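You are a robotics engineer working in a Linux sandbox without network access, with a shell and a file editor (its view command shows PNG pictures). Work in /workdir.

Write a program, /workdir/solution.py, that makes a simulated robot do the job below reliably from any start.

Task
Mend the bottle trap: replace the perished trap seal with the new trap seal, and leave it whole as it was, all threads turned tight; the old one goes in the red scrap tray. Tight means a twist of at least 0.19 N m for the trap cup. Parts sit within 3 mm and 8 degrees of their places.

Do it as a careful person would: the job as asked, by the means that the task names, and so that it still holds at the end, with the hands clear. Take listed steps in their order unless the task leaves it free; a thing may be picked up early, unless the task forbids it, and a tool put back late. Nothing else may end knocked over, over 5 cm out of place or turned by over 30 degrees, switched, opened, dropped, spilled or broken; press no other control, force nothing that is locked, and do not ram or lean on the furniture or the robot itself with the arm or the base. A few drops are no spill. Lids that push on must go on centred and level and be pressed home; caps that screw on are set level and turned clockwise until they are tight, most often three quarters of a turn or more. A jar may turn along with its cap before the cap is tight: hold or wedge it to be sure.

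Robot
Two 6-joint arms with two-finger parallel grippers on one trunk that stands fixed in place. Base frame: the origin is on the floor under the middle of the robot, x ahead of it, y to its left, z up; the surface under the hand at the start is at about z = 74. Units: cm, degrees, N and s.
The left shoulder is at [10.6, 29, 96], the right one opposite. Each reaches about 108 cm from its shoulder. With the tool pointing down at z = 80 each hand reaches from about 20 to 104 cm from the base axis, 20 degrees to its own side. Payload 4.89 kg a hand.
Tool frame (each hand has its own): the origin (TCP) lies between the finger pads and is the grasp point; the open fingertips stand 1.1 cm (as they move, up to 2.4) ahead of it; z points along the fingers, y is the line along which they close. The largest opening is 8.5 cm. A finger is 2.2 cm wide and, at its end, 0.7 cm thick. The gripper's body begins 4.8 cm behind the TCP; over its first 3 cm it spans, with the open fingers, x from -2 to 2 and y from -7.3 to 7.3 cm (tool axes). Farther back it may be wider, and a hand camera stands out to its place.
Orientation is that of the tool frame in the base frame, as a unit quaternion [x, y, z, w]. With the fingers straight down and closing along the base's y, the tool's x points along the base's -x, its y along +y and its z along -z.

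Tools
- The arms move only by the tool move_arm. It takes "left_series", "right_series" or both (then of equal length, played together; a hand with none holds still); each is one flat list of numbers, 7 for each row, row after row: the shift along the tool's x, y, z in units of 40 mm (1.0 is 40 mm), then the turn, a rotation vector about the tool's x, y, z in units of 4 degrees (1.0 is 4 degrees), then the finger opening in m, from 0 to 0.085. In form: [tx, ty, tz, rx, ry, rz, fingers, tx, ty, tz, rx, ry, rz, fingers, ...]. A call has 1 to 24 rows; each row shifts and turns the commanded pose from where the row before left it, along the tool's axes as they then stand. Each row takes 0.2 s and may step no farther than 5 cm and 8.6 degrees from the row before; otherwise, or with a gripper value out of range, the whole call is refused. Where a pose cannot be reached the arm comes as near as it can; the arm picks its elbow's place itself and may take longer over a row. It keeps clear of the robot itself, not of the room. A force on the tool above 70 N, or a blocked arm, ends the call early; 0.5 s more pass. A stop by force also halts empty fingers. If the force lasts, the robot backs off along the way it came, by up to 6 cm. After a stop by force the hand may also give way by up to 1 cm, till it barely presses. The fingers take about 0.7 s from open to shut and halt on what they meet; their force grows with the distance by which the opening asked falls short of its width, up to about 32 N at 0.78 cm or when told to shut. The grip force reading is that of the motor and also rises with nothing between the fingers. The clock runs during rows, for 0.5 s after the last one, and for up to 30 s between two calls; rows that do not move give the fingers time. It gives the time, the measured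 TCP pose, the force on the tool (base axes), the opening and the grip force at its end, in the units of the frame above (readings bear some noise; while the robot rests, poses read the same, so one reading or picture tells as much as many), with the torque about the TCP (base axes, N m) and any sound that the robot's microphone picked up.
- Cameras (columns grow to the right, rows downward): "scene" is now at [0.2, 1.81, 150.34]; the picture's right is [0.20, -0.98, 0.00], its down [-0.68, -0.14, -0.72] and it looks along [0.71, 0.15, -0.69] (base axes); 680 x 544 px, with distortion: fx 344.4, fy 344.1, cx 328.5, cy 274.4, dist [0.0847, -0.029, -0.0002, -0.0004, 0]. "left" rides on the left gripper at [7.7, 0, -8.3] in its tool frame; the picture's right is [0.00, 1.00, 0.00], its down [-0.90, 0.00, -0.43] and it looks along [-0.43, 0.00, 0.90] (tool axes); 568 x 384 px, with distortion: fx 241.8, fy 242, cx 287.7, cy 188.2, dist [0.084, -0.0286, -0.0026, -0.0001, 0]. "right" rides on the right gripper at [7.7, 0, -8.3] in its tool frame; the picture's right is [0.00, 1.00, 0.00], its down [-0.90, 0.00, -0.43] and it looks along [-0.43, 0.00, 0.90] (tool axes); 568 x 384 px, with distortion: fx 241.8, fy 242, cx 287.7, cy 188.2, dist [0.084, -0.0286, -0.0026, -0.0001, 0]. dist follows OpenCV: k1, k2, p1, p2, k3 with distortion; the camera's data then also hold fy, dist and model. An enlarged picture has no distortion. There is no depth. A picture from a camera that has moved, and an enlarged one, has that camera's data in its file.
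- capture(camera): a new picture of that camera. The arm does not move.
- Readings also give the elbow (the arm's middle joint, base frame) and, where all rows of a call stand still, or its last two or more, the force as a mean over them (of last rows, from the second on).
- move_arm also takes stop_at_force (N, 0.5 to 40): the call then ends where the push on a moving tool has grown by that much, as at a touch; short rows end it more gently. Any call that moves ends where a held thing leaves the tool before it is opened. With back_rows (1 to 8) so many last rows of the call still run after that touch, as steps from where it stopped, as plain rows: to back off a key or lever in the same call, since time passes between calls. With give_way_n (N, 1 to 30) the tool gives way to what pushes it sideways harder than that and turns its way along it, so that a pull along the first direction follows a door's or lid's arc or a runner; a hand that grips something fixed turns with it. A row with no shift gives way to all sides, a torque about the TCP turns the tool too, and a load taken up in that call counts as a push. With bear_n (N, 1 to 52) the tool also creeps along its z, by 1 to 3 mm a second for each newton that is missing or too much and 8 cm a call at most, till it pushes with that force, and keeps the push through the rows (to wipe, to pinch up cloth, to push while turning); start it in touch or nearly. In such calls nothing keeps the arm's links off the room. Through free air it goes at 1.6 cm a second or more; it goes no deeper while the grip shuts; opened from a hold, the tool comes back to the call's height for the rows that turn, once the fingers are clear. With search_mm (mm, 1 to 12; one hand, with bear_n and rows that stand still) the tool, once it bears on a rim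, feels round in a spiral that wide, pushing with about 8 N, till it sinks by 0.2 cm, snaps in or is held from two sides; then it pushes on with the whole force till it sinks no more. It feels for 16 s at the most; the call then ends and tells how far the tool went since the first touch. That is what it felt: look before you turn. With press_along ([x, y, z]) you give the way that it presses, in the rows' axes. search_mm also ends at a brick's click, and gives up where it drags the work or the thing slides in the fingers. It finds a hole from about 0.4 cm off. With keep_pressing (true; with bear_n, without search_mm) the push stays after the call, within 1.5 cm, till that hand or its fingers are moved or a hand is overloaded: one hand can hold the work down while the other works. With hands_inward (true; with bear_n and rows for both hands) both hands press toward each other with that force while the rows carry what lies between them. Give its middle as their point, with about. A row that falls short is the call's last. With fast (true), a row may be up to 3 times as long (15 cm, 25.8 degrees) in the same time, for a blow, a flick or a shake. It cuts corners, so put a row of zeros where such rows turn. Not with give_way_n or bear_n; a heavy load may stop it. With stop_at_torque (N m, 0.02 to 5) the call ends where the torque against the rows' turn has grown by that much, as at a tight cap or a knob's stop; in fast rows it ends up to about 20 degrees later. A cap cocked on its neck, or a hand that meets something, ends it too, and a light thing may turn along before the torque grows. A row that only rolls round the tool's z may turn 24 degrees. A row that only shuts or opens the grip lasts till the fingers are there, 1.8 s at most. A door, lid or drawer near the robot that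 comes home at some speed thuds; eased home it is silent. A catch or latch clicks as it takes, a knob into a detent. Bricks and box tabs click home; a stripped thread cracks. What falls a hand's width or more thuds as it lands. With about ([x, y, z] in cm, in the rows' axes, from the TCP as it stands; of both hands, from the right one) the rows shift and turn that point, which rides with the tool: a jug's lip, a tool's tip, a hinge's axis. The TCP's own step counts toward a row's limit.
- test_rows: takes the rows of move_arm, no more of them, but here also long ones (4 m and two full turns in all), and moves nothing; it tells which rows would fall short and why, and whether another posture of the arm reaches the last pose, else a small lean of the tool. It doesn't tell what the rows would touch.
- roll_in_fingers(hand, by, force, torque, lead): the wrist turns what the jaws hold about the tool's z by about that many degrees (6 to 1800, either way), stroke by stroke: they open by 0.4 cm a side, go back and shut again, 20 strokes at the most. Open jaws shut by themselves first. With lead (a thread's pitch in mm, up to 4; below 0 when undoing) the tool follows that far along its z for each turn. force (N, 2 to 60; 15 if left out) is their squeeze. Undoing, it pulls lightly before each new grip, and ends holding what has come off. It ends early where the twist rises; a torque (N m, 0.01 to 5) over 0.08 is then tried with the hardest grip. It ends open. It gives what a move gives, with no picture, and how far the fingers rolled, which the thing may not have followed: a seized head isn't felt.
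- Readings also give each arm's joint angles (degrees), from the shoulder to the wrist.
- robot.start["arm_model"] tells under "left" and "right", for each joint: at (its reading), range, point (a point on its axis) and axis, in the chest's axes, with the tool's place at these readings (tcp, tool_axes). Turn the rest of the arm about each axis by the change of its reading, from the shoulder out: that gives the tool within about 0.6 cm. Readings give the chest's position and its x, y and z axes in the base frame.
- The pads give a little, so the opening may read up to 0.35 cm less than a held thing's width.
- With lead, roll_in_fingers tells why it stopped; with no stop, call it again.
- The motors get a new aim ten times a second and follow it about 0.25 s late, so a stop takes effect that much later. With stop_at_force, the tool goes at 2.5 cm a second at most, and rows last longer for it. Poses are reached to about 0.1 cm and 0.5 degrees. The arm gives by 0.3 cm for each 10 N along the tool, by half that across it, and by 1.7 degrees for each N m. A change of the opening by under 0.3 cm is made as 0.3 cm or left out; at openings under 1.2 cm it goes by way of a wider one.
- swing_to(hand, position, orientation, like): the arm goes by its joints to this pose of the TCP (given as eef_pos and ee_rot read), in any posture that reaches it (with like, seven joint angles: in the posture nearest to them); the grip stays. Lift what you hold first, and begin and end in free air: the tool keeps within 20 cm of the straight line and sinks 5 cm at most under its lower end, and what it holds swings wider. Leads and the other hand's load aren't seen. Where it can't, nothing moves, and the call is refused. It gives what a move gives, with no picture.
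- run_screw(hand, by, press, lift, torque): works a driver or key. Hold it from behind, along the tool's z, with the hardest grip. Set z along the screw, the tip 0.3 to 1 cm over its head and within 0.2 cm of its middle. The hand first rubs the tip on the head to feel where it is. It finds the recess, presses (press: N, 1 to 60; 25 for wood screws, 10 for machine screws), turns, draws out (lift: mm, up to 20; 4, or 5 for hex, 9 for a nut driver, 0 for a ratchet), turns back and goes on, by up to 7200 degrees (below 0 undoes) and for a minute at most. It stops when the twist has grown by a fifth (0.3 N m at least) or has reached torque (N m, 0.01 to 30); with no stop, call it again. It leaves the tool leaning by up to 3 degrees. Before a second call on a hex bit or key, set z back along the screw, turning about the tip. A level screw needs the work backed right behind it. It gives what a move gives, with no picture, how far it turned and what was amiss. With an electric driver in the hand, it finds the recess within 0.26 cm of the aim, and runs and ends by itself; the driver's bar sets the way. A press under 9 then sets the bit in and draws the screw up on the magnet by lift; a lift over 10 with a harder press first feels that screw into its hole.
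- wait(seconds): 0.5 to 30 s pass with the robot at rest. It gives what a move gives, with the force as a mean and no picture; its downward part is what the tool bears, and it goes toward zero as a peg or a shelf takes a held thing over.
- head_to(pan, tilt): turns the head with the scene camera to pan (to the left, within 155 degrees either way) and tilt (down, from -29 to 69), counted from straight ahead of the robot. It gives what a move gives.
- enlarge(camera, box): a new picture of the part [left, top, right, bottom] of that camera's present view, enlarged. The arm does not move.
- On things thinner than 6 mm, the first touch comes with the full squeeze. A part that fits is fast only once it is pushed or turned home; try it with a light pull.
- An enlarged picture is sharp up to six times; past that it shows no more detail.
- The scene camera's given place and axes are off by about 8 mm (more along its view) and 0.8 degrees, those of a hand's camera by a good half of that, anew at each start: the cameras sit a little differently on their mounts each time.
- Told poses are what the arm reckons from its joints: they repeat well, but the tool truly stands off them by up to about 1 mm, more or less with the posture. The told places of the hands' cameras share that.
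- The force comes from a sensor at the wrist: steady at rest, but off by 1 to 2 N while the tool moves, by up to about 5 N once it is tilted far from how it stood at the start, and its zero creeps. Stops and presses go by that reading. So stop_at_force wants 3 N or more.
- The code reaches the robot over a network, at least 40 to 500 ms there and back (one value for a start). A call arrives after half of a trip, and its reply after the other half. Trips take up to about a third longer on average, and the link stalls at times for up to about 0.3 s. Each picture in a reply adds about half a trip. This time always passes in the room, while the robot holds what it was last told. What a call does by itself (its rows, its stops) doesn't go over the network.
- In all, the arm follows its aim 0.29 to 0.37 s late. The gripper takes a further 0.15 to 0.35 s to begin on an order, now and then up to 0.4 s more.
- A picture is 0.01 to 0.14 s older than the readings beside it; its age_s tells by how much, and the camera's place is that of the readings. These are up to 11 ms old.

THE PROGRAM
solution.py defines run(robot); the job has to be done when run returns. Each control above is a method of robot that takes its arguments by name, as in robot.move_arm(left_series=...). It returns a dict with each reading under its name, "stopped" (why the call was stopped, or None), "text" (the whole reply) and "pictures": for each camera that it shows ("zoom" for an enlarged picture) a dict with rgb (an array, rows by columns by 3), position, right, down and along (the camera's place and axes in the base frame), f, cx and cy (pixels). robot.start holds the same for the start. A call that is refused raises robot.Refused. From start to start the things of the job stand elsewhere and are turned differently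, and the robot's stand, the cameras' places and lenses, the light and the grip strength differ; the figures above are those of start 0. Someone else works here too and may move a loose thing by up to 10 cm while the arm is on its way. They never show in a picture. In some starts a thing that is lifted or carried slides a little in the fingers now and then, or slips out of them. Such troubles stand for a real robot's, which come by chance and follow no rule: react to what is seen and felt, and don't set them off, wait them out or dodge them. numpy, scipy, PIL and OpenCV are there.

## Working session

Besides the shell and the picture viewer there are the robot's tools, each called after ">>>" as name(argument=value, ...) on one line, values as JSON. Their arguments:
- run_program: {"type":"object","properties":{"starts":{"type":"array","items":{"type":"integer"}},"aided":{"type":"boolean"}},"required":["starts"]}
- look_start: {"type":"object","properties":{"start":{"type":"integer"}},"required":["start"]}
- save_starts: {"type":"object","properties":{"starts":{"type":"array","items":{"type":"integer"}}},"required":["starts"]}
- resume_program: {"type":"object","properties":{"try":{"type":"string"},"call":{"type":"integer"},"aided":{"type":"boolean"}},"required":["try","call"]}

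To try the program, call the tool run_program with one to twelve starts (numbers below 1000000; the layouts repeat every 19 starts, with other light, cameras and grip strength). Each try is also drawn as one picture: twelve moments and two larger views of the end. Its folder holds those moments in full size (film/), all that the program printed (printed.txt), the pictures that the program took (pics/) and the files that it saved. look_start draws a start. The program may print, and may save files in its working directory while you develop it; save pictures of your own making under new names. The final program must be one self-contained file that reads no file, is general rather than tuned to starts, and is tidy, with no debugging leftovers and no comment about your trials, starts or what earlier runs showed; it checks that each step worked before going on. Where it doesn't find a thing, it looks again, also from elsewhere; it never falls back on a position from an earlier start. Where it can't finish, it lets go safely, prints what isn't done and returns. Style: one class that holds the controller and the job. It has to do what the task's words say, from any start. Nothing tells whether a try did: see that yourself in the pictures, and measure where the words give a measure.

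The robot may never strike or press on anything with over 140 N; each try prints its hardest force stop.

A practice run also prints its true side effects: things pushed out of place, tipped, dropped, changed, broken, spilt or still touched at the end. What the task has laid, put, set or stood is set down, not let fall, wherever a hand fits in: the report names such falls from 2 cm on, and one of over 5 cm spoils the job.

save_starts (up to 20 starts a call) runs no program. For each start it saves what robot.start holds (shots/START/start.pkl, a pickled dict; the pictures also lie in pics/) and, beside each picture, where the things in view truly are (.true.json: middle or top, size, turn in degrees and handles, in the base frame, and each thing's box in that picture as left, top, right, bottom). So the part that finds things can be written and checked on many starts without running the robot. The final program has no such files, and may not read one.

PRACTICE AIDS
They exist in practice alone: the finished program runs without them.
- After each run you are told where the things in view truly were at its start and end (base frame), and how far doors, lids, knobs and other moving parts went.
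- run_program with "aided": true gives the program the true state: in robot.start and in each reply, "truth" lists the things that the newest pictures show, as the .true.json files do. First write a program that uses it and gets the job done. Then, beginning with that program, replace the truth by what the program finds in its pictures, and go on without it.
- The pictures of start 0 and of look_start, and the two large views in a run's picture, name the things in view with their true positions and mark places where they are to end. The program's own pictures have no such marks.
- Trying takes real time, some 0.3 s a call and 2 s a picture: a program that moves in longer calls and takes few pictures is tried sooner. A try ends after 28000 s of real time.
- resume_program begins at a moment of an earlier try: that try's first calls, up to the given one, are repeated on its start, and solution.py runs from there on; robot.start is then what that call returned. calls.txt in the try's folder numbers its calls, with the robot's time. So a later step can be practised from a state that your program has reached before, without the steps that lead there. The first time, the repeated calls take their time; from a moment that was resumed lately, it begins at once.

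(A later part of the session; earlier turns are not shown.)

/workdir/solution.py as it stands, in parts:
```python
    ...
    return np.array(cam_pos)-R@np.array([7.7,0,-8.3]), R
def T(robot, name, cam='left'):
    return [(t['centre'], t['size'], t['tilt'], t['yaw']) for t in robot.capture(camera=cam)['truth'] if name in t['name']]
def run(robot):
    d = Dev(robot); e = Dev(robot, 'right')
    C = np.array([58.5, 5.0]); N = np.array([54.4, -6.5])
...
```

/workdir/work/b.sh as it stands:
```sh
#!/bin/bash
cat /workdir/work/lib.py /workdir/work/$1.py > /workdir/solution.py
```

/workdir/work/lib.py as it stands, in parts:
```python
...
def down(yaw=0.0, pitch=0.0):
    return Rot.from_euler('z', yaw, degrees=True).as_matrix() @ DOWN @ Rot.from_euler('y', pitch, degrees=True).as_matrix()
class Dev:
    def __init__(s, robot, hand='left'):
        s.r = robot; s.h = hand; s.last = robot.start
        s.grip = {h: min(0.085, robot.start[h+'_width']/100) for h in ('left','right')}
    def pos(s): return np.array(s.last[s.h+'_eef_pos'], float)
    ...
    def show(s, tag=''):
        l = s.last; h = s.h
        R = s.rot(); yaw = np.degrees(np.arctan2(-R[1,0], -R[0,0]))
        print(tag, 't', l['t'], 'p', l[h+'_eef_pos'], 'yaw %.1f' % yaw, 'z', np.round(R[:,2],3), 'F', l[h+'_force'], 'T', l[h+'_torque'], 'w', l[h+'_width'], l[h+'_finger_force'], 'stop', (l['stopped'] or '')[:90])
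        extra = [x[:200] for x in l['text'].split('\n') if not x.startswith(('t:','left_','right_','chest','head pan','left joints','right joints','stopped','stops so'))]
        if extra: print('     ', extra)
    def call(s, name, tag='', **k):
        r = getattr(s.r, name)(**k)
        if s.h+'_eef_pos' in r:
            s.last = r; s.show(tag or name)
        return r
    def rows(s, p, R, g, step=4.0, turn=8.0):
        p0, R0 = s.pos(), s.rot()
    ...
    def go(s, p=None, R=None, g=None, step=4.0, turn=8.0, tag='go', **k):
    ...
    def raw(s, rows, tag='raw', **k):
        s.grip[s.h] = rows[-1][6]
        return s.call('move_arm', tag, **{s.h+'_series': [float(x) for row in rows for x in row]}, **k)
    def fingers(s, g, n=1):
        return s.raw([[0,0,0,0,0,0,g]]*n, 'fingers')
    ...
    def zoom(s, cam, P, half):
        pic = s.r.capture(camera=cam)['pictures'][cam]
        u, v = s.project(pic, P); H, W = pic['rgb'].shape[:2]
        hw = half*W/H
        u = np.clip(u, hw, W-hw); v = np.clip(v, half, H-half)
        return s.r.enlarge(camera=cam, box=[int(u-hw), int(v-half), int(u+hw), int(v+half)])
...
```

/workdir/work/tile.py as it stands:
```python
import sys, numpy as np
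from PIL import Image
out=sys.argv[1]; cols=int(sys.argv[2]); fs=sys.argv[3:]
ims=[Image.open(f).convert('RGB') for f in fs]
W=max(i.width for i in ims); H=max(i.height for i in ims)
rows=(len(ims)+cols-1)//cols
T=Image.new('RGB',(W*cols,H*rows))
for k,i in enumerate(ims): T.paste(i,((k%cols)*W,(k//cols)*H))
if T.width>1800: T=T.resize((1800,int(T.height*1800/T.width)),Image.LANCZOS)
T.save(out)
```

```bash
cd /workdir; cut -c1-150 runs/011_start1/printed.txt | sed 's/ z \[[^]]*\]//; s/ T \[[^]]*\]//' | awk 'NR>3'; python3 work/tile.py work/t.png 2 $(ls runs/011_start1/pics/*zoom.png | tail -4)
```

```text
go t 250.7 p [54.45, -6.54, 81.93] yaw 0.3 F [0.2, 0.5, 0.0] w 6.0 0.0 stop 
[([54.4, -6.5, 74.4], [4.7, 4.7, 0.8], 0, 73.0)]
go t 252.5 p [54.33, -6.49, 90.01] yaw 0.3 F [0.4, 0.0, -0.1] w 6.05 0.1 stop 
go t 254.8 p [54.4, -6.46, 90.01] yaw 45.0 F [0.5, -0.1, -0.2] w 6.05 0.1 stop 
go t 256.3 p [54.35, -6.57, 80.06] yaw 44.9 F [0.2, 0.4, 0.8] w 6.05 0.1 stop 
fingers t 257.7 p [54.34, -6.57, 80.03] yaw 44.9 F [0.3, 0.4, 0.7] w 5.64 0.1 stop 
go t 259.3 p [54.43, -6.47, 76.29] yaw 44.9 F [0.1, 0.0, 0.6] w 5.59 0.1 stop 
fingers t 260.8 p [54.43, -6.47, 76.31] yaw 44.9 F [0.1, 0.1, 0.5] w 4.61 0.1 stop 
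fingers t 262.6 p [54.43, -6.47, 76.31] yaw 44.9 F [0.1, -0.1, 0.4] w 4.61 0.1 stop 
go t 264.0 p [54.42, -6.45, 78.97] yaw 44.9 F [0.8, 0.3, -0.7] w 4.63 0.1 stop 
g 0.046 [([63.5, -6.2, 74.4], [4.7, 4.7, 0.8], 0, 70.0)]
go t 266.3 p [54.39, -6.52, 76.36] yaw 44.9 F [0.2, -0.5, 0.6] w 4.61 0.0 stop 
fingers t 267.7 p [54.39, -6.51, 76.36] yaw 44.9 F [0.1, -0.2, 0.7] w 5.59 0.1 stop 
go t 268.7 p [54.41, -6.53, 76.28] yaw 44.9 F [0.8, 0.1, -0.3] w 5.59 0.1 stop 
fingers t 270.1 p [54.39, -6.53, 76.28] yaw 45.4 F [0.2, -0.1, 0.5] w 4.51 0.1 stop 
fingers t 272.0 p [54.39, -6.53, 76.28] yaw 45.4 F [0.3, -0.2, 0.4] w 4.51 0.0 stop 
go t 273.4 p [54.38, -6.51, 79.02] yaw 44.9 F [0.0, 0.0, -0.3] w 4.51 0.0 stop 
g 0.045 [([63.5, -6.2, 74.4], [4.7, 4.7, 0.8], 0, 70.0)]
go t 276.3 p [54.39, -6.53, 76.3] yaw 44.9 F [-0.1, 0.0, 0.1] w 4.51 0.0 stop 
fingers t 277.7 p [54.39, -6.54, 76.31] yaw 44.9 F [-0.2, 0.2, 0.9] w 5.59 0.1 stop 
go t 278.7 p [54.39, -6.43, 76.3] yaw 44.9 F [0.5, 0.2, 0.4] w 5.59 0.0 stop 
fingers t 280.2 p [54.4, -6.43, 76.31] yaw 44.9 F [0.7, 0.0, 0.5] w 4.39 0.2 stop 
fingers t 282.0 p [54.39, -6.43, 76.31] yaw 44.9 F [0.5, 0.0, 0.3] w 4.39 0.1 stop 
go t 283.4 p [54.48, -6.51, 78.98] yaw 44.9 F [-0.1, 0.6, -0.1] w 4.39 0.1 stop 
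g 0.044 [([63.5, -6.2, 74.4], [4.7, 4.7, 0.8], 0, 70.0)]
go t 285.6 p [54.39, -6.52, 76.33] yaw 45.4 F [0.0, 0.0, -0.1] w 4.39 0.1 stop 
fingers t 287.1 p [54.38, -6.52, 76.33] yaw 44.9 F [0.1, 0.4, -0.4] w 5.59 0.0 stop 
go t 288.1 p [54.4, -6.52, 76.33] yaw 45.4 F [0.8, 0.4, 0.7] w 5.59 0.0 stop 
fingers t 289.5 p [54.4, -6.53, 76.27] yaw 45.4 F [0.7, 0.8, 0.6] w 4.2 0.1 stop 
fingers t 291.3 p [54.4, -6.53, 76.27] yaw 45.4 F [0.8, 0.9, 0.7] w 4.2 0.0 stop 
go t 292.8 p [54.39, -6.44, 78.99] yaw 44.9 F [0.4, -0.2, 0.1] w 4.2 0.0 stop 
g 0.042 [([63.5, -6.2, 74.4], [4.7, 4.7, 0.8], 0, 70.0)]
go t 295.7 p [54.43, -6.49, 76.35] yaw 44.9 F [0.1, 0.1, 0.6] w 4.2 0.1 stop 
fingers t 296.9 p [54.43, -6.49, 76.35] yaw 44.9 F [0.0, 0.2, 0.3] w 5.59 0.0 stop 
go t 297.9 p [54.37, -6.56, 76.24] yaw 44.9 F [0.2, 0.3, 0.4] w 5.59 0.0 stop 
fingers t 299.3 p [54.37, -6.57, 76.28] yaw 44.9 F [-0.8, 0.4, 2.2] w 4.03 0.3 stop 
fingers t 301.2 p [54.37, -6.57, 76.28] yaw 44.9 F [-0.6, 0.1, 1.9] w 4.03 0.6 stop 
go t 302.6 p [54.4, -6.48, 78.96] yaw 44.9 F [0.8, 0.2, -0.1] w 4.01 0.0 stop 
g 0.04 [([63.5, -6.2, 74.4], [4.7, 4.7, 0.8], 0, 70.0)]
go t 304.8 p [54.43, -6.47, 76.3] yaw 44.9 F [0.5, -0.2, 0.6] w 4.01 0.1 stop 
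fingers t 306.2 p [54.42, -6.46, 76.3] yaw 45.4 F [-0.2, 0.2, 0.3] w 5.59 0.1 stop 
go t 307.3 p [54.44, -6.47, 76.31] yaw 44.9 F [-0.3, 0.4, 0.2] w 5.59 0.1 stop 
fingers t 308.9 p [54.43, -6.58, 76.32] yaw 44.9 F [0.3, -0.1, 0.6] w 3.65 0.3 stop 
fingers t 310.7 p [54.43, -6.58, 76.32] yaw 44.9 F [0.2, 0.0, 0.8] w 3.65 0.2 stop 
go t 312.1 p [54.41, -6.44, 78.95] yaw 44.9 F [0.2, 0.4, 0.5] w 3.6 0.0 stop 
g 0.036 [([63.5, -6.2, 74.4], [4.7, 4.7, 0.8], 0, 70.0)]
go t 315.0 p [54.36, -6.43, 76.34] yaw 44.9 F [-0.4, -0.2, 0.8] w 3.6 0.0 stop 
fingers t 316.6 p [54.36, -6.43, 76.34] yaw 44.9 F [-0.2, -0.5, 0.0] w 5.59 0.1 stop 
go t 317.7 p [54.38, -6.54, 76.34] yaw 44.9 F [-0.2, -0.3, 0.0] w 5.59 0.0 stop 
fingers t 319.1 p [54.39, -6.54, 76.39] yaw 44.9 F [0.2, 0.4, 3.0] w 3.0 0.0 stop 
fingers t 320.9 p [54.39, -6.54, 76.39] yaw 44.9 F [0.2, 0.4, 3.0] w 3.0 0.0 stop 
go t 322.3 p [54.42, -6.49, 78.87] yaw 44.9 F [-0.3, 0.1, -0.5] w 3.0 0.1 stop 
g 0.03 [([63.5, -6.2, 74.4], [4.7, 4.7, 0.8], 0, 70.0)]
go t 324.5 p [54.41, -6.52, 76.4] yaw 45.4 F [0.4, -0.2, 1.6] w 3.0 0.1 stop 
fingers t 326.1 p [54.42, -6.52, 76.3] yaw 45.4 F [0.2, 0.1, 0.7] w 5.59 0.0 stop 
go t 327.2 p [54.41, -6.52, 76.31] yaw 44.9 F [0.2, 0.0, 0.6] w 5.59 0.0 stop 
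fingers t 328.8 p [54.39, -6.52, 76.45] yaw 44.9 F [-0.7, 0.7, 3.2] w 2.04 0.3 stop 
fingers t 330.6 p [54.39, -6.52, 76.45] yaw 44.9 F [-0.8, 0.7, 3.0] w 2.04 1.0 stop 
go t 332.0 p [54.39, -6.49, 78.86] yaw 44.9 F [0.3, 0.4, -0.1] w 1.99 0.0 stop 
g 0.02 [([63.5, -6.2, 74.4], [4.7, 4.7, 0.8], 0, 70.0)]
go t 335.2 p [54.41, -6.51, 76.45] yaw 44.9 F [0.1, 0.0, 1.0] w 1.99 0.1 stop stopped in row 3 (left han
```

```bash
cd /workdir; python3 - <<'EOF'
s=open('/workdir/work/lib.py').read()
s=s.replace("""        print(tag, 't', l['t'], 'p', l[h+'_eef_pos'], 'yaw %.1f' % yaw, 'z', np.round(R[:,2],3), 'F', l[h+'_force'], 'T', l[h+'_torque'],""","""        if not s.quiet or l['stopped']: print(tag, 'p', l[h+'_eef_pos'], 'yaw %.1f' % yaw, 'F', l[h+'_force'], 'Tz', l[h+'_torque'][2],""").replace("[:90])","[28:70])").replace("s.r = robot;","s.r = robot; s.quiet = False;")
s+='''
def T(robot, name, cam='left'):
    return [(t['centre'], t['tilt'], t['yaw']) for t in robot.capture(camera=cam)['truth'] if name in t['name']]
'''
open('/workdir/work/lib.py','w').write(s)
EOF
cat > work/e7.py <<'EOF'
def run(robot):
    d = Dev(robot); d.quiet = True
    d.go(d.pos()+[0,0,10], g=0.06)
    N = np.array(T(robot,"new")[0][0][:2]); d.go([*N, 90], down(45)); d.go([*N, 80], down(45))
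    for g in (0.046, 0.045, 0.044, 0.042, 0.040, 0.036, 0.03, 0.02):
        d.fingers(0.056)
        N = np.array(T(robot,"new")[0][0][:2])
        d.go([*N, 76.3+max(0,0.044-g)*10], down(45), step=1)
        d.fingers(g); d.quiet = False; d.fingers(g, 5)
        r = d.go([*N, 79], down(45), step=1); d.quiet = True
        print('g', g, T(robot, 'new'))
        if g in (0.045, 0.042, 0.036, 0.02): d.zoom('left', [*N, 77], 80)
        d.go([*N, 76.3], down(45), step=1, stop_at_force=5)
EOF
work/b.sh e7; tail -1 runs/011_start1/calls.txt
```

```text
204 335.2 s move_arm
```

>>> resume_program(try="011_start1", call=150, aided=true)

```text
start 1: the program ran to its end; ended at 355 s after 76 calls; force stops 0; side effects: hk seal new is still touched; picture: runs/012_start1/film.png
truly, at the start (base frame, cm): new trap seal middle [54.4, -6.5, 74.4], turned 73.0 degrees; trap cup middle [58.5, 5.0, 84.7], turned -90.0 degrees; red scrap tray top [61.5, -22.0, 74.4], turned -90.0 degrees; scrap tray middle [61.5, -22.0, 75.2], turned -90.0 degrees; leaflet middle [80.7, -2.7, 87.3], turned -92.0 degrees
truly, at the end (base frame, cm): new trap seal middle [63.0, -5.3, 75.5], turned 60.0 degrees; hair sieve middle [58.0, 22.1, 75.9], turned -90.0 degrees; trap cup middle [48.0, 22.0, 77.3], turned 127.0 degrees; perished trap seal middle [58.5, 4.9, 83.2], turned -90.0 degrees; red scrap tray top [61.5, -22.0, 74.4], turned -90.0 degrees; scrap tray middle [61.5, -22.0, 75.2], turned -90.0 degrees; leaflet middle [80.7, -2.7, 87.3], turned -92.0 degrees
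, 76.67] yaw 45.4 F [-9.0, -2.0, 6.0] Tz 0.31 w 4.68 4.0 stop 
go p [63.39, -6.07, 77.89] yaw 44.9 F [0.0, -0.1, -0.1] Tz 0.0 w 4.51 0.0 stop : the held thing left the tool; the comman
g 0.045 [([63.3, -6.0, 74.4], 0, 68.0)]
go p [63.37, -6.09, 77.54] yaw 44.8 F [0.1, -0.1, 0.5] Tz 0.01 w 4.51 0.1 stop : the force on the tool changed by as much
fingers p [63.1, -6.02, 76.52] yaw 45.4 F [-9.4, -1.6, 5.9] Tz 0.3 w 4.61 4.0 stop 
go p [63.35, -5.95, 78.5] yaw 45.2 F [-0.2, -0.2, -0.2] Tz 0.0 w 4.39 0.1 stop : the held thing left the tool; the comman
g 0.044 [([63.5, -5.9, 74.4], 0, 65.0)]
go p [63.32, -6.03, 77.62] yaw 45.2 F [-0.1, -0.1, -0.1] Tz 0.0 w 4.39 0.1 stop : the force on the tool changed by as much
fingers p [63.16, -6.03, 76.66] yaw 45.3 F [-11.4, -3.0, 8.2] Tz 0.36 w 4.44 5.1 stop 
go p [63.35, -5.97, 77.89] yaw 45.2 F [-0.8, 0.3, 0.7] Tz 0.03 w 4.03 1.3 stop : the held thing left the tool; the comman
g 0.042 [([63.5, -5.8, 74.4], 0, 62.0)]
go p [63.31, -5.96, 77.52] yaw 45.2 F [-0.5, 0.0, -0.9] Tz 0.02 w 4.32 0.0 stop : the force on the tool changed by as much
fingers p [63.21, -6.03, 76.95] yaw 45.4 F [-12.0, -5.6, 14.7] Tz 0.44 w 4.37 11.5 stop 
go p [63.24, -5.95, 77.63] yaw 45.2 F [-0.9, 0.0, 0.8] Tz 0.03 w 4.01 0.3 stop : the held thing left the tool; the comman
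g 0.04 [([63.4, -5.7, 74.4], 0, 61.0)]
go p [63.23, -5.96, 77.5] yaw 45.0 F [-1.2, -1.2, 0.3] Tz 0.07 w 4.01 0.7 stop : the force on the tool changed by as much
fingers p [62.99, -5.87, 76.72] yaw 45.5 F [-13.9, -3.4, 10.9] Tz 0.39 w 3.84 7.0 stop 
go p [63.14, -5.81, 77.9] yaw 45.0 F [-0.8, 0.4, -0.6] Tz 0.01 w 3.6 0.5 stop : the held thing left the tool; the comman
g 0.036 [([63.4, -5.7, 74.4], 0, 60.0)]
go p [63.11, -5.86, 77.76] yaw 44.9 F [-1.6, -2.2, -0.2] Tz 0.06 w 3.55 0.2 stop : the force on the tool changed by as much
fingers p [63.13, -5.98, 77.15] yaw 45.5 F [-12.2, -5.9, 15.0] Tz 0.46 w 3.24 4.7 stop 
go p [63.06, -5.78, 77.88] yaw 44.9 F [-15.5, -9.4, -4.8] Tz 0.33 w 3.05 1.5 stop 
g 0.03 [([63.0, -5.4, 74.4], 0, 60.0)]
go p [63.07, -5.79, 77.87] yaw 45.2 F [0.2, 0.2, -0.6] Tz -0.01 w 3.0 0.7 stop : the force on the tool changed by as much
fingers p [62.59, -5.57, 76.84] yaw 45.3 F [-14.7, -2.7, 7.8] Tz 0.4 w 2.52 17.9 stop 
go p [62.8, -5.49, 77.94] yaw 45.0 F [-14.5, -10.1, -11.1] Tz 0.3 w 2.47 15.4 stop 
g 0.02 [([63.0, -5.3, 75.5], 1, 60.0)]
go p [62.79, -5.47, 77.92] yaw 45.1 F [-1.1, -0.4, -0.4] Tz 0.02 w 2.47 14.8 stop : the force on the tool changed by as much
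```

```bash
cd /workdir; python3 work/tile.py work/t.png 2 $(ls runs/012_start1/pics/*zoom.png | tail -4)
```

```text
(no output)
```

View /workdir/work/t.png

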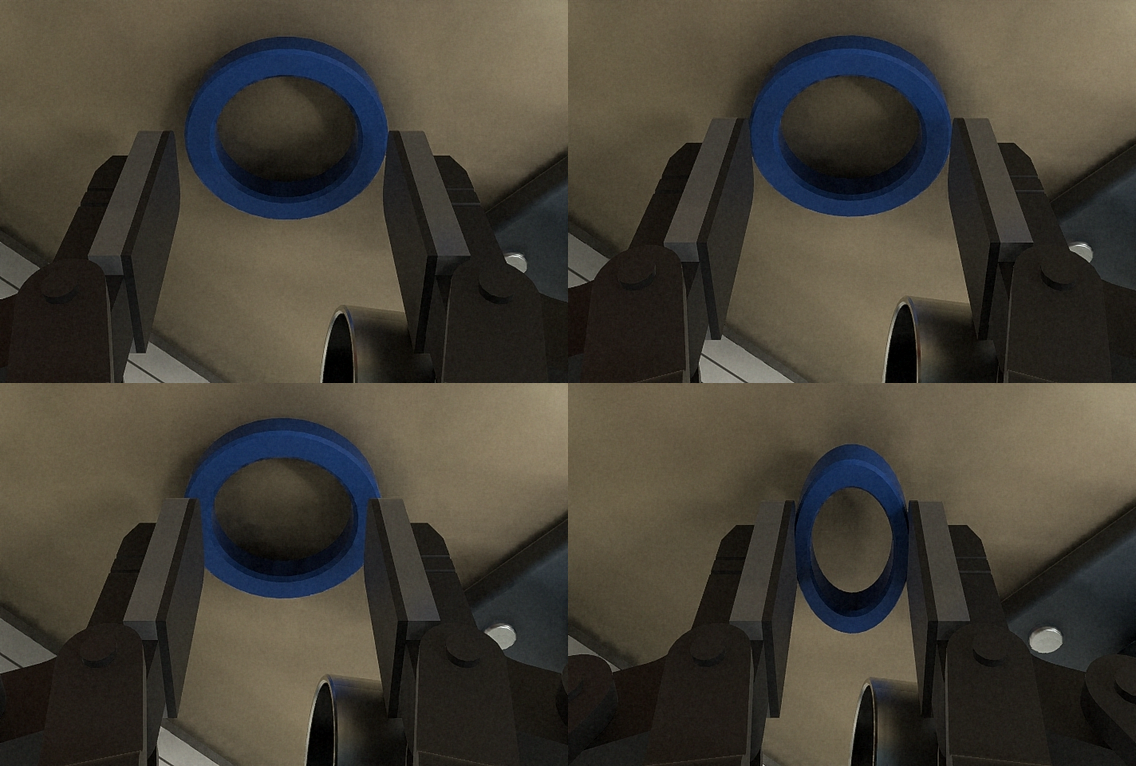

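```bash
cd /workdir; cat > work/e7.py <<'EOF'
def run(robot):
    d = Dev(robot); d.quiet = True
    d.go(d.pos()+[0,0,10], g=0.06)
    N = np.array(T(robot,"new")[0][0][:2]); d.go([*N, 90], down(0)); 
    d.go([N[0], N[1]-2.02, 80], down(0), g=0.025)
    d.go([N[0], N[1]-2.02, 76.55], down(0), step=1, stop_at_force=5)
    d.quiet = False; d.fingers(0.0); d.go([N[0], N[1]-2.02, 90]); d.quiet = True
    print(T(robot,"new"))
    d.go([48,-10,90]); d.go([48,-10,78]);  d.go([48,-10,76], step=1, stop_at_force=5); d.fingers(0.025); d.go([48,-10,80])
    N = np.array(T(robot,"new")[0][0][:2]); d.go([*N, 80], down(0), g=0.056)
    for g in (0.047, 0.046, 0.045, 0.044, 0.042, 0.040, 0.036, 0.03, 0.02):
        d.fingers(0.056)
        N = np.array(T(robot,"new")[0][0][:2])
        d.go([*N, 76.3+max(0,0.044-g)*10], down(0), step=1)
        d.fingers(g); d.quiet = False; d.fingers(g, 5)
        r = d.go([*N, 79], down(0), step=1); d.quiet = True
        print('g', g, T(robot, 'new'))
        if g in (0.046, 0.044, 0.040, 0.03): d.zoom('left', [*N, 77], 80)
        d.go([*N, 76.3], down(0), step=1, stop_at_force=5)
EOF
work/b.sh e7
```

```text
(no output)
```

>>> resume_program(try="011_start1", call=150, aided=true)

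```text
start 1: the program ran to its end; ended at 380 s after 95 calls; force stops 9, the hardest at 84 N; side effects: none; picture: runs/013_start1/film.png
truly, at the start (base frame, cm): new trap seal middle [54.4, -6.5, 74.4], turned 73.0 degrees; trap cup middle [58.5, 5.0, 84.7], turned -90.0 degrees; red scrap tray top [61.5, -22.0, 74.4], turned -90.0 degrees; scrap tray middle [61.5, -22.0, 75.2], turned -90.0 degrees; leaflet middle [80.7, -2.7, 87.3], turned -92.0 degrees
truly, at the end (base frame, cm): new trap seal middle [63.5, -6.2, 74.4], turned 70.0 degrees; hair sieve middle [58.0, 22.1, 75.9], turned -90.0 degrees; trap cup middle [48.0, 22.0, 77.3], turned 127.0 degrees; perished trap seal middle [58.5, 4.9, 83.2], turned -90.0 degrees; red scrap tray top [61.5, -22.0, 74.4], turned -90.0 degrees; scrap tray middle [61.5, -22.0, 75.2], turned -90.0 degrees; leaflet middle [80.7, -2.7, 87.3], turned -92.0 degrees
9 1.6 stop 
go p [61.9, -7.08, 78.46] yaw 1.3 F [-41.8, -19.1, -1.4] Tz 1.27 w 4.15 0.2 stop 
g 0.044 [([63.5, -6.2, 74.4], 0, 70.0)]
go p [61.93, -7.17, 78.42] yaw 1.8 F [-2.7, -2.2, 1.6] Tz 0.13 w 4.39 0.0 stop : the force on the tool changed by as much
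go p [61.86, -7.43, 78.19] yaw 3.0 F [-4.3, -2.1, 3.2] Tz 0.17 w 5.57 0.0 stop : the force on the tool passed its limit a
fingers p [62.05, -7.33, 78.25] yaw 2.0 F [-1.0, 0.4, 3.9] Tz 0.07 w 4.2 0.7 stop 
go p [62.04, -7.11, 78.54] yaw 1.3 F [-35.8, -22.3, -1.0] Tz 0.96 w 3.84 0.2 stop 
g 0.042 [([63.5, -6.2, 74.4], 0, 70.0)]
go p [62.06, -7.21, 78.49] yaw 1.7 F [-1.9, -4.0, 1.6] Tz 0.04 w 4.13 0.0 stop : the force on the tool changed by as much
go p [61.92, -7.46, 78.33] yaw 3.1 F [-5.6, -4.1, 1.9] Tz 0.22 w 5.59 0.1 stop : the force on the tool passed its limit a
fingers p [61.98, -7.39, 78.3] yaw 2.3 F [0.2, 0.9, 1.1] Tz 0.02 w 4.03 0.0 stop 
go p [62.12, -7.13, 78.52] yaw 1.3 F [-36.8, -21.7, -4.2] Tz 1.0 w 3.72 0.0 stop 
g 0.04 [([63.5, -6.2, 74.4], 0, 70.0)]
go p [62.12, -7.2, 78.46] yaw 1.9 F [-2.0, -3.7, 0.1] Tz 0.06 w 3.96 0.0 stop : the force on the tool changed by as much
go p [61.99, -7.56, 78.31] yaw 3.2 F [-3.6, -4.2, 1.2] Tz 0.11 w 5.52 0.1 stop : the force on the tool passed its limit a
fingers p [62.07, -7.4, 78.33] yaw 1.8 F [-0.6, -0.5, 3.2] Tz 0.01 w 3.55 0.2 stop 
go p [62.22, -7.09, 78.58] yaw 0.8 F [-31.6, -22.9, -1.9] Tz 0.75 w 3.24 0.1 stop 
g 0.036 [([63.5, -6.2, 74.4], 0, 70.0)]
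go p [62.17, -7.13, 78.55] yaw 1.1 F [-2.2, -2.8, 1.5] Tz 0.07 w 3.53 0.1 stop : the force on the tool changed by as much
go p [61.96, -7.53, 78.38] yaw 3.2 F [-3.6, -5.2, 0.6] Tz 0.13 w 5.59 0.1 stop : the force on the tool passed its limit a
fingers p [62.1, -7.47, 78.33] yaw 2.1 F [-0.1, -0.1, 0.4] Tz 0.04 w 3.05 0.2 stop 
go p [62.31, -6.98, 78.66] yaw 0.9 F [-30.2, -20.2, -3.0] Tz 0.69 w 2.76 0.0 stop 
g 0.03 [([63.5, -6.2, 74.4], 0, 70.0)]
go p [62.28, -7.03, 78.65] yaw 1.1 F [-2.6, -3.3, 0.4] Tz 0.06 w 3.0 0.0 stop : the force on the tool changed by as much
go p [61.97, -7.54, 78.42] yaw 2.9 F [-4.5, -4.6, -0.5] Tz 0.16 w 5.57 0.1 stop : the force on the tool passed its limit a
fingers p [62.12, -7.47, 78.38] yaw 1.7 F [0.0, 0.5, 0.0] Tz 0.0 w 1.97 0.1 stop 
go p [63.0, -6.73, 78.89] yaw 0.3 F [-13.7, -15.7, -1.1] Tz 0.31 w 1.75 0.2 stop 
g 0.02 [([63.5, -6.2, 74.4], 0, 70.0)]
go p [63.01, -6.84, 78.9] yaw 0.6 F [-0.6, -3.2, -0.2] Tz 0.02 w 1.92 0.1 stop : the force on the tool changed by as much
```

```bash
cd /workdir; cat runs/013_start1/printed.txt | cut -c1-130; python3 work/tile.py work/t.png 2 $(ls runs/013_start1/pics/*zoom.png | tail -4)
```

```text
go p [63.49, -8.21, 78.44] yaw -0.0 F [-0.2, 0.4, 0.5] Tz 0.02 w 2.52 0.2 stop : the force on the tool changed by as much
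fingers p [63.49, -8.2, 78.45] yaw -0.0 F [0.0, 0.9, 0.3] Tz 0.01 w 0.0 27.1 stop 
go p [63.49, -8.22, 90.0] yaw -0.0 F [0.6, 0.2, -0.7] Tz -0.01 w 0.0 27.2 stop 
[([63.5, -6.2, 74.4], 0, 70.0)]
go p [47.94, -10.0, 76.44] yaw -0.0 F [0.6, 0.0, 0.6] Tz 0.01 w 0.0 26.7 stop : the force on the tool changed by as much
go p [61.86, -6.78, 79.73] yaw 4.6 F [-12.7, -2.6, -3.4] Tz 0.59 w 5.64 0.1 stop : the force on the tool passed its limit a
fingers p [61.72, -6.9, 79.89] yaw 3.2 F [-0.1, -0.7, 0.0] Tz -0.01 w 4.75 0.0 stop 
go p [61.83, -6.92, 79.62] yaw 2.8 F [-49.6, -15.4, 20.8] Tz 1.73 w 4.68 0.0 stop 
g 0.047 [([63.5, -6.2, 74.4], 0, 70.0)]
go p [61.91, -6.95, 79.4] yaw 3.6 F [-3.7, -1.7, 2.1] Tz 0.13 w 4.75 0.0 stop : the force on the tool changed by as much
go p [61.83, -7.09, 78.51] yaw 3.2 F [-1.7, -1.7, 0.2] Tz 0.0 w 5.71 0.1 stop : the force on the tool passed its limit a
fingers p [61.87, -7.05, 78.41] yaw 2.4 F [-0.9, 0.0, -0.3] Tz 0.04 w 4.56 0.1 stop 
go p [61.84, -6.97, 78.62] yaw 2.2 F [-45.2, -18.3, -1.6] Tz 1.49 w 4.32 0.0 stop 
g 0.046 [([63.5, -6.2, 74.4], 0, 70.0)]
go p [61.9, -7.08, 78.57] yaw 3.0 F [-3.5, -1.4, 2.1] Tz 0.12 w 4.56 0.0 stop : the force on the tool changed by as much
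go p [61.82, -7.28, 78.32] yaw 3.7 F [-4.4, -2.1, 1.9] Tz 0.13 w 5.57 0.0 stop : the force on the tool passed its limit a
fingers p [61.9, -7.19, 78.22] yaw 2.5 F [0.5, 0.0, 0.7] Tz 0.01 w 4.56 0.1 stop 
go p [61.88, -7.04, 78.43] yaw 1.8 F [-40.9, -19.1, -5.1] Tz 1.28 w 4.27 0.0 stop 
g 0.045 [([63.5, -6.2, 74.4], 0, 70.0)]
go p [61.87, -7.1, 78.36] yaw 2.6 F [-2.1, -1.7, 1.7] Tz 0.13 w 4.56 0.1 stop : the force on the tool changed by as much
go p [61.85, -7.36, 78.15] yaw 3.8 F [-3.3, -3.9, 0.6] Tz 0.11 w 5.59 0.1 stop : the force on the tool passed its limit a
fingers p [61.91, -7.22, 78.24] yaw 2.6 F [-1.3, 1.7, 4.5] Tz 0.07 w 4.49 1.6 stop 
go p [61.9, -7.08, 78.46] yaw 1.3 F [-41.8, -19.1, -1.4] Tz 1.27 w 4.15 0.2 stop 
g 0.044 [([63.5, -6.2, 74.4], 0, 70.0)]
go p [61.93, -7.17, 78.42] yaw 1.8 F [-2.7, -2.2, 1.6] Tz 0.13 w 4.39 0.0 stop : the force on the tool changed by as much
go p [61.86, -7.43, 78.19] yaw 3.0 F [-4.3, -2.1, 3.2] Tz 0.17 w 5.57 0.0 stop : the force on the tool passed its limit a
fingers p [62.05, -7.33, 78.25] yaw 2.0 F [-1.0, 0.4, 3.9] Tz 0.07 w 4.2 0.7 stop 
go p [62.04, -7.11, 78.54] yaw 1.3 F [-35.8, -22.3, -1.0] Tz 0.96 w 3.84 0.2 stop 
g 0.042 [([63.5, -6.2, 74.4], 0, 70.0)]
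go p [62.06, -7.21, 78.49] yaw 1.7 F [-1.9, -4.0, 1.6] Tz 0.04 w 4.13 0.0 stop : the force on the tool changed by as much
go p [61.92, -7.46, 78.33] yaw 3.1 F [-5.6, -4.1, 1.9] Tz 0.22 w 5.59 0.1 stop : the force on the tool passed its limit a
fingers p [61.98, -7.39, 78.3] yaw 2.3 F [0.2, 0.9, 1.1] Tz 0.02 w 4.03 0.0 stop 
go p [62.12, -7.13, 78.52] yaw 1.3 F [-36.8, -21.7, -4.2] Tz 1.0 w 3.72 0.0 stop 
g 0.04 [([63.5, -6.2, 74.4], 0, 70.0)]
go p [62.12, -7.2, 78.46] yaw 1.9 F [-2.0, -3.7, 0.1] Tz 0.06 w 3.96 0.0 stop : the force on the tool changed by as much
go p [61.99, -7.56, 78.31] yaw 3.2 F [-3.6, -4.2, 1.2] Tz 0.11 w 5.52 0.1 stop : the force on the tool passed its limit a
fingers p [62.07, -7.4, 78.33] yaw 1.8 F [-0.6, -0.5, 3.2] Tz 0.01 w 3.55 0.2 stop 
go p [62.22, -7.09, 78.58] yaw 0.8 F [-31.6, -22.9, -1.9] Tz 0.75 w 3.24 0.1 stop 
g 0.036 [([63.5, -6.2, 74.4], 0, 70.0)]
go p [62.17, -7.13, 78.55] yaw 1.1 F [-2.2, -2.8, 1.5] Tz 0.07 w 3.53 0.1 stop : the force on the tool changed by as much
go p [61.96, -7.53, 78.38] yaw 3.2 F [-3.6, -5.2, 0.6] Tz 0.13 w 5.59 0.1 stop : the force on the tool passed its limit a
fingers p [62.1, -7.47, 78.33] yaw 2.1 F [-0.1, -0.1, 0.4] Tz 0.04 w 3.05 0.2 stop 
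go p [62.31, -6.98, 78.66] yaw 0.9 F [-30.2, -20.2, -3.0] Tz 0.69 w 2.76 0.0 stop 
g 0.03 [([63.5, -6.2, 74.4], 0, 70.0)]
go p [62.28, -7.03, 78.65] yaw 1.1 F [-2.6, -3.3, 0.4] Tz 0.06 w 3.0 0.0 stop : the force on the tool changed by as much
go p [61.97, -7.54, 78.42] yaw 2.9 F [-4.5, -4.6, -0.5] Tz 0.16 w 5.57 0.1 stop : the force on the tool passed its limit a
fingers p [62.12, -7.47, 78.38] yaw 1.7 F [0.0, 0.5, 0.0] Tz 0.0 w 1.97 0.1 stop 
go p [63.0, -6.73, 78.89] yaw 0.3 F [-13.7, -15.7, -1.1] Tz 0.31 w 1.75 0.2 stop 
g 0.02 [([63.5, -6.2, 74.4], 0, 70.0)]
go p [63.01, -6.84, 78.9] yaw 0.6 F [-0.6, -3.2, -0.2] Tz 0.02 w 1.92 0.1 stop : the force on the tool changed by as much
```

View /workdir/work/t.png

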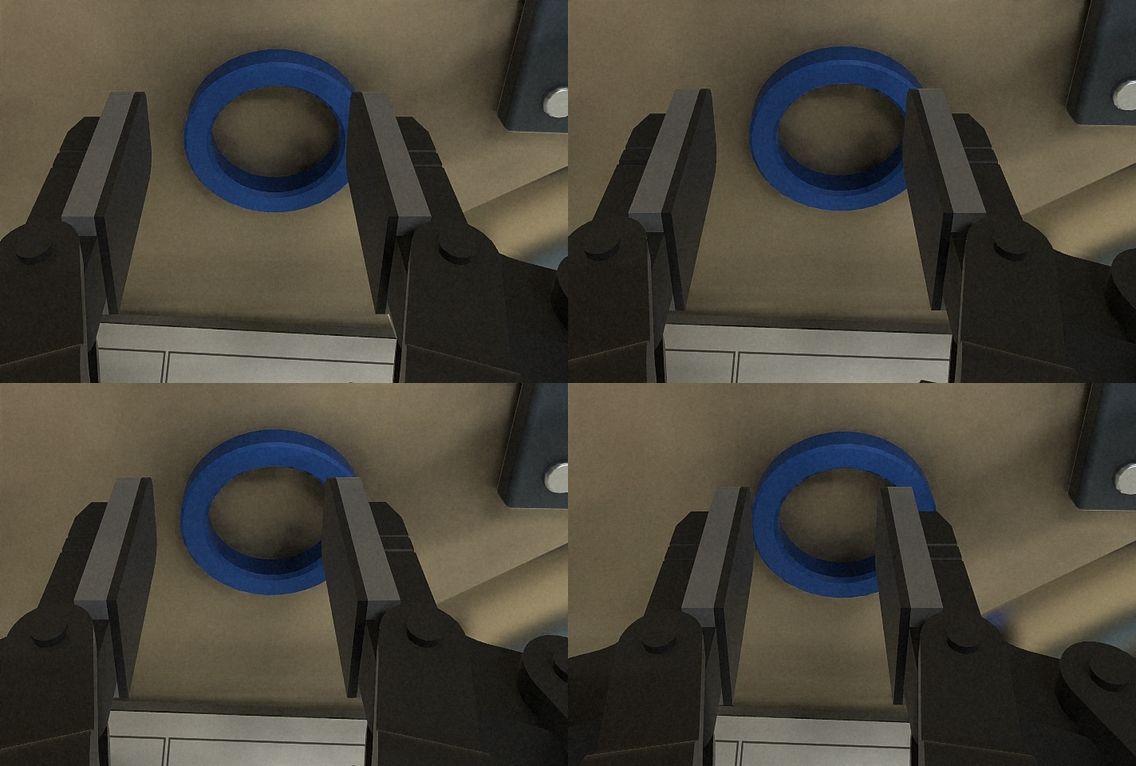

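```bash
cd /workdir; python3 - <<'EOF'
s=open('/workdir/work/lib.py').read()
s=s.replace("""s.last = r; s.show(tag or name)
""","""s.last = r; s.show(tag or name)
            if r['stopped'] and ('limit' in r['stopped'] or 'blocked' in r['stopped']): raise RuntimeError(r['stopped'])
""")
open('/workdir/work/lib.py','w').write(s)
EOF
cat > work/e7.py <<'EOF'
def run(robot):
    d = Dev(robot, 'right'); d.quiet = True
    N = np.array(T(robot,"new",'right')[0][0][:2]); d.go([*N, 100], down(0), g=0.056); d.go([*N, 82], down(0), g=0.056)
    for g in (0.047, 0.046, 0.045, 0.044, 0.042, 0.040, 0.036, 0.03, 0.02):
        d.fingers(0.056)
        N = np.array(T(robot,"new",'right')[0][0][:2])
        d.go([*N, 79], down(0), step=1)
        if d.go([*N, 76.3+max(0,0.044-g)*10], down(0), step=1, stop_at_force=6)['stopped']: return
        d.fingers(g); d.quiet = False; d.fingers(g, 5)
        r = d.go([*N, 79], down(0), step=1); d.quiet = True
        print('g', g, T(robot, 'new','right'))
        if g in (0.046, 0.044, 0.040, 0.03): d.zoom('right', [*N, 77], 80)
        d.go([*N, 76.3], down(0), step=1, stop_at_force=5)
EOF
work/b.sh e7
```

```text
(no output)
```

>>> run_program(starts=[2], aided=true)

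```text
start 2: the program ran to its end; ended at 98 s after 92 calls; force stops 0; side effects: hk seal new is still touched; picture: runs/014_start2/film.png
truly, at the start (base frame, cm): new trap seal middle [55.0, -7.4, 74.4], turned -87.0 degrees; trap cup middle [63.5, 10.0, 84.7], turned -90.0 degrees; red scrap tray top [66.5, -17.0, 74.4], turned -90.0 degrees; scrap tray middle [66.5, -17.0, 75.2], turned -90.0 degrees
truly, at the end (base frame, cm): new trap seal middle [55.3, -8.0, 74.4], turned -80.0 degrees; trap cup middle [63.5, 10.0, 84.7], turned -90.0 degrees; red scrap tray top [66.5, -17.0, 74.4], turned -90.0 degrees; scrap tray middle [66.5, -17.0, 75.2], turned -90.0 degrees; leaflet middle [87.9, 12.5, 87.3], turned -79.0 degrees
 p [54.99, -7.44, 76.33] yaw -0.1 F [-0.6, 0.4, 0.4] Tz 0.01 w 4.67 0.4 stop 
go p [54.99, -7.54, 78.99] yaw -0.1 F [-0.3, 0.4, -0.5] Tz 0.0 w 4.67 0.7 stop 
g 0.046 [([55.0, -7.6, 77.1], 1, -87.0)]
fingers p [54.93, -7.65, 76.27] yaw -0.1 F [-0.4, 0.1, 1.0] Tz 0.0 w 4.51 0.9 stop 
go p [55.09, -7.55, 79.04] yaw -0.1 F [-0.5, -0.1, -0.8] Tz -0.02 w 4.48 0.1 stop 
g 0.045 [([55.1, -7.6, 75.3], 0, -87.0)]
go p [54.95, -7.59, 77.02] yaw -0.1 F [-0.9, 0.4, 1.6] Tz 0.02 w 4.48 0.5 stop ): the force on the tool changed by as muc
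fingers p [55.06, -7.58, 76.31] yaw -0.1 F [-0.8, 0.3, 0.2] Tz 0.01 w 4.4 1.0 stop 
go p [55.15, -7.6, 79.0] yaw 0.5 F [-0.7, 0.3, -0.7] Tz 0.0 w 4.35 0.0 stop 
g 0.044 [([55.2, -7.6, 74.5], 1, -87.0)]
go p [55.09, -7.54, 77.02] yaw -0.0 F [-0.4, -0.1, 1.3] Tz 0.0 w 4.35 0.2 stop ): the force on the tool changed by as muc
fingers p [55.2, -7.72, 76.34] yaw 0.0 F [-0.3, 0.2, -0.2] Tz 0.01 w 4.29 0.8 stop 
go p [55.17, -7.71, 79.01] yaw -0.0 F [-0.4, 0.1, -0.6] Tz 0.0 w 4.16 0.1 stop 
g 0.042 [([55.2, -7.7, 74.4], 0, -86.0)]
go p [55.14, -7.69, 77.09] yaw -0.0 F [-0.2, -0.6, 1.0] Tz 0.01 w 4.16 0.2 stop ): the force on the tool changed by as muc
fingers p [55.14, -7.68, 76.35] yaw -0.0 F [-0.5, 0.3, -0.4] Tz 0.01 w 4.13 0.8 stop 
go p [55.27, -7.79, 78.98] yaw -0.0 F [-0.4, 0.2, -0.6] Tz 0.0 w 4.13 0.8 stop 
g 0.04 [([55.3, -7.8, 74.5], 1, -86.0)]
go p [55.19, -7.64, 77.12] yaw -0.1 F [-0.3, 0.5, 1.7] Tz 0.01 w 3.84 0.0 stop ): the force on the tool changed by as muc
fingers p [55.18, -7.79, 76.38] yaw 0.1 F [-0.1, -0.5, -0.2] Tz 0.01 w 3.68 1.7 stop 
go p [55.31, -7.78, 78.99] yaw 0.1 F [-0.6, -0.1, -1.1] Tz -0.03 w 3.68 1.4 stop 
g 0.036 [([55.4, -7.8, 77.0], 0, -85.0)]
go p [55.17, -7.79, 76.37] yaw 0.1 F [-0.5, -0.1, 0.3] Tz 0.01 w 3.68 2.3 stop ): the force on the tool changed by as muc
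fingers p [55.14, -7.86, 76.65] yaw -0.5 F [-1.4, -0.8, 3.7] Tz -0.01 w 3.17 4.9 stop 
go p [55.28, -7.89, 78.78] yaw 0.1 F [-0.8, 0.4, -0.5] Tz -0.01 w 3.17 4.1 stop 
g 0.03 [([55.3, -7.9, 76.5], 0, -84.0)]
go p [55.11, -7.89, 76.56] yaw 0.1 F [-0.3, -0.3, -0.6] Tz 0.0 w 3.17 4.2 stop ): the force on the tool changed by as muc
fingers p [55.24, -7.95, 76.59] yaw 0.1 F [-1.4, -0.4, 2.7] Tz -0.01 w 2.53 16.2 stop 
go p [55.34, -7.87, 78.9] yaw -0.5 F [-0.2, 0.4, -0.9] Tz -0.01 w 2.53 16.0 stop 
g 0.02 [([55.3, -7.9, 76.7], 0, -81.0)]
go p [55.3, -7.89, 76.57] yaw 0.1 F [-0.3, 0.3, 0.9] Tz 0.02 w 2.53 16.4 stop ): the force on the tool changed by as muc
```

```bash
cd /workdir; cat runs/014_start2/printed.txt | cut -c1-130 | head -12; python3 work/tile.py work/t.png 2 $(ls runs/014_start2/pics/*zoom.png | tail -4)
```

```text
fingers p [55.03, -7.41, 76.24] yaw -0.1 F [-0.7, 0.2, 0.0] Tz 0.01 w 4.72 0.1 stop 
go p [54.99, -7.43, 79.05] yaw -0.1 F [-0.5, 0.0, -0.8] Tz 0.0 w 4.72 0.0 stop 
g 0.047 [([55.0, -7.5, 74.4], 0, -87.0)]
fingers p [54.99, -7.44, 76.33] yaw -0.1 F [-0.6, 0.4, 0.4] Tz 0.01 w 4.67 0.4 stop 
go p [54.99, -7.54, 78.99] yaw -0.1 F [-0.3, 0.4, -0.5] Tz 0.0 w 4.67 0.7 stop 
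g 0.046 [([55.0, -7.6, 77.1], 1, -87.0)]
fingers p [54.93, -7.65, 76.27] yaw -0.1 F [-0.4, 0.1, 1.0] Tz 0.0 w 4.51 0.9 stop 
go p [55.09, -7.55, 79.04] yaw -0.1 F [-0.5, -0.1, -0.8] Tz -0.02 w 4.48 0.1 stop 
g 0.045 [([55.1, -7.6, 75.3], 0, -87.0)]
go p [54.95, -7.59, 77.02] yaw -0.1 F [-0.9, 0.4, 1.6] Tz 0.02 w 4.48 0.5 stop ): the force on the tool changed by as muc
fingers p [55.06, -7.58, 76.31] yaw -0.1 F [-0.8, 0.3, 0.2] Tz 0.01 w 4.4 1.0 stop 
go p [55.15, -7.6, 79.0] yaw 0.5 F [-0.7, 0.3, -0.7] Tz 0.0 w 4.35 0.0 stop 
```

View /workdir/work/t.png

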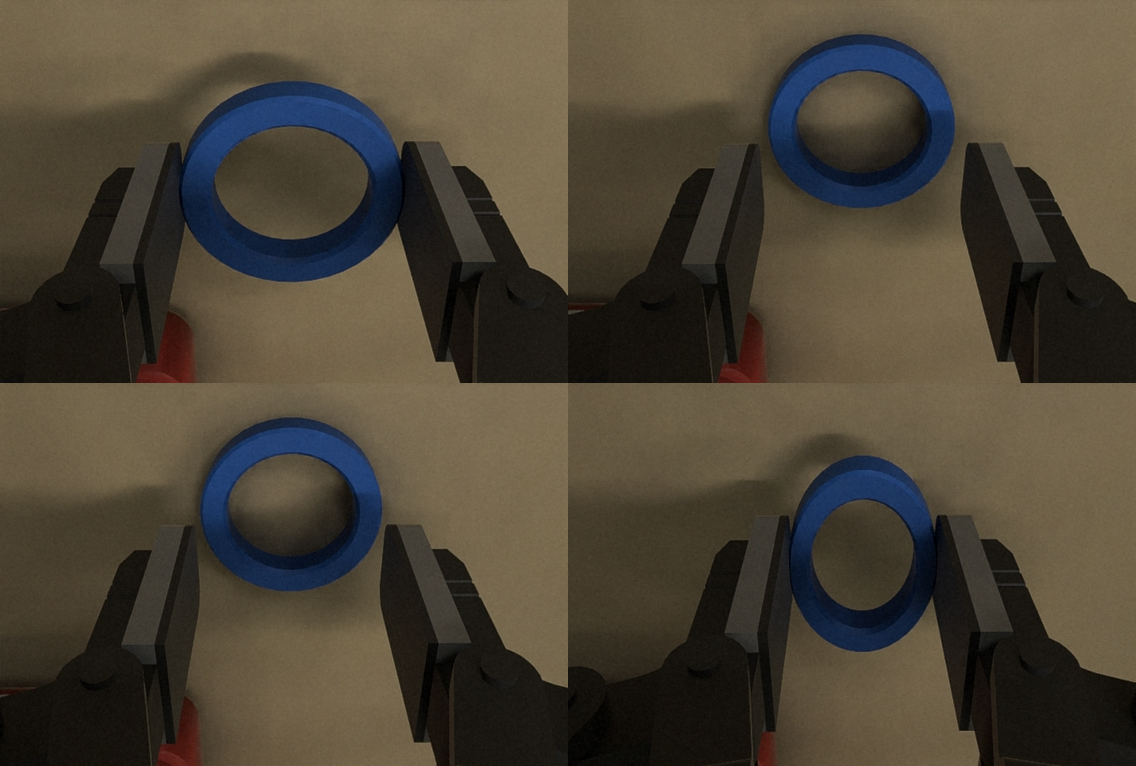

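```bash
cd /workdir; cat > work/e8.py <<'EOF'
def run(robot):
    d = Dev(robot, 'right'); d.quiet = True
    N = np.array(T(robot,"new",'right')[0][0][:2]); d.go([*N, 100], down(0), g=0.056); d.go([*N, 82], down(0), g=0.056)
    for g in list(np.arange(0.0468, 0.0447, -0.0002))*2:
        d.fingers(0.056)
        N = np.array(T(robot,"new",'right')[0][0][:2])
        d.go([*N, 79], down(0), step=1)
        if d.go([*N, 76.25], down(0), step=1, stop_at_force=6)['stopped']: return
        d.fingers(g); r = d.fingers(g, 3); a = (r['right_width'], r['right_finger_force'])
        r = d.go([*N, 77.5], down(0), step=1); b = (r['right_width'], r['right_finger_force'])
        d.raw([[0,0.5,0,0,0,0,g]]*3+[[0,-0.5,0,0,0,0,g]]*3+[[0.5,0,0,0,0,0,g]]*3+[[-0.5,0,0,0,0,0,g]]*3)
        r = d.call('wait', seconds=3); c = (r['right_width'], r['right_finger_force'])
        print('g %.4f' % g, a, b, c, T(robot, 'new','right'))
        d.quiet = None; d.go([*N, 76.25], down(0), step=1, stop_at_force=5); d.quiet = True
EOF
work/b.sh e8
```

```text
(no output)
```

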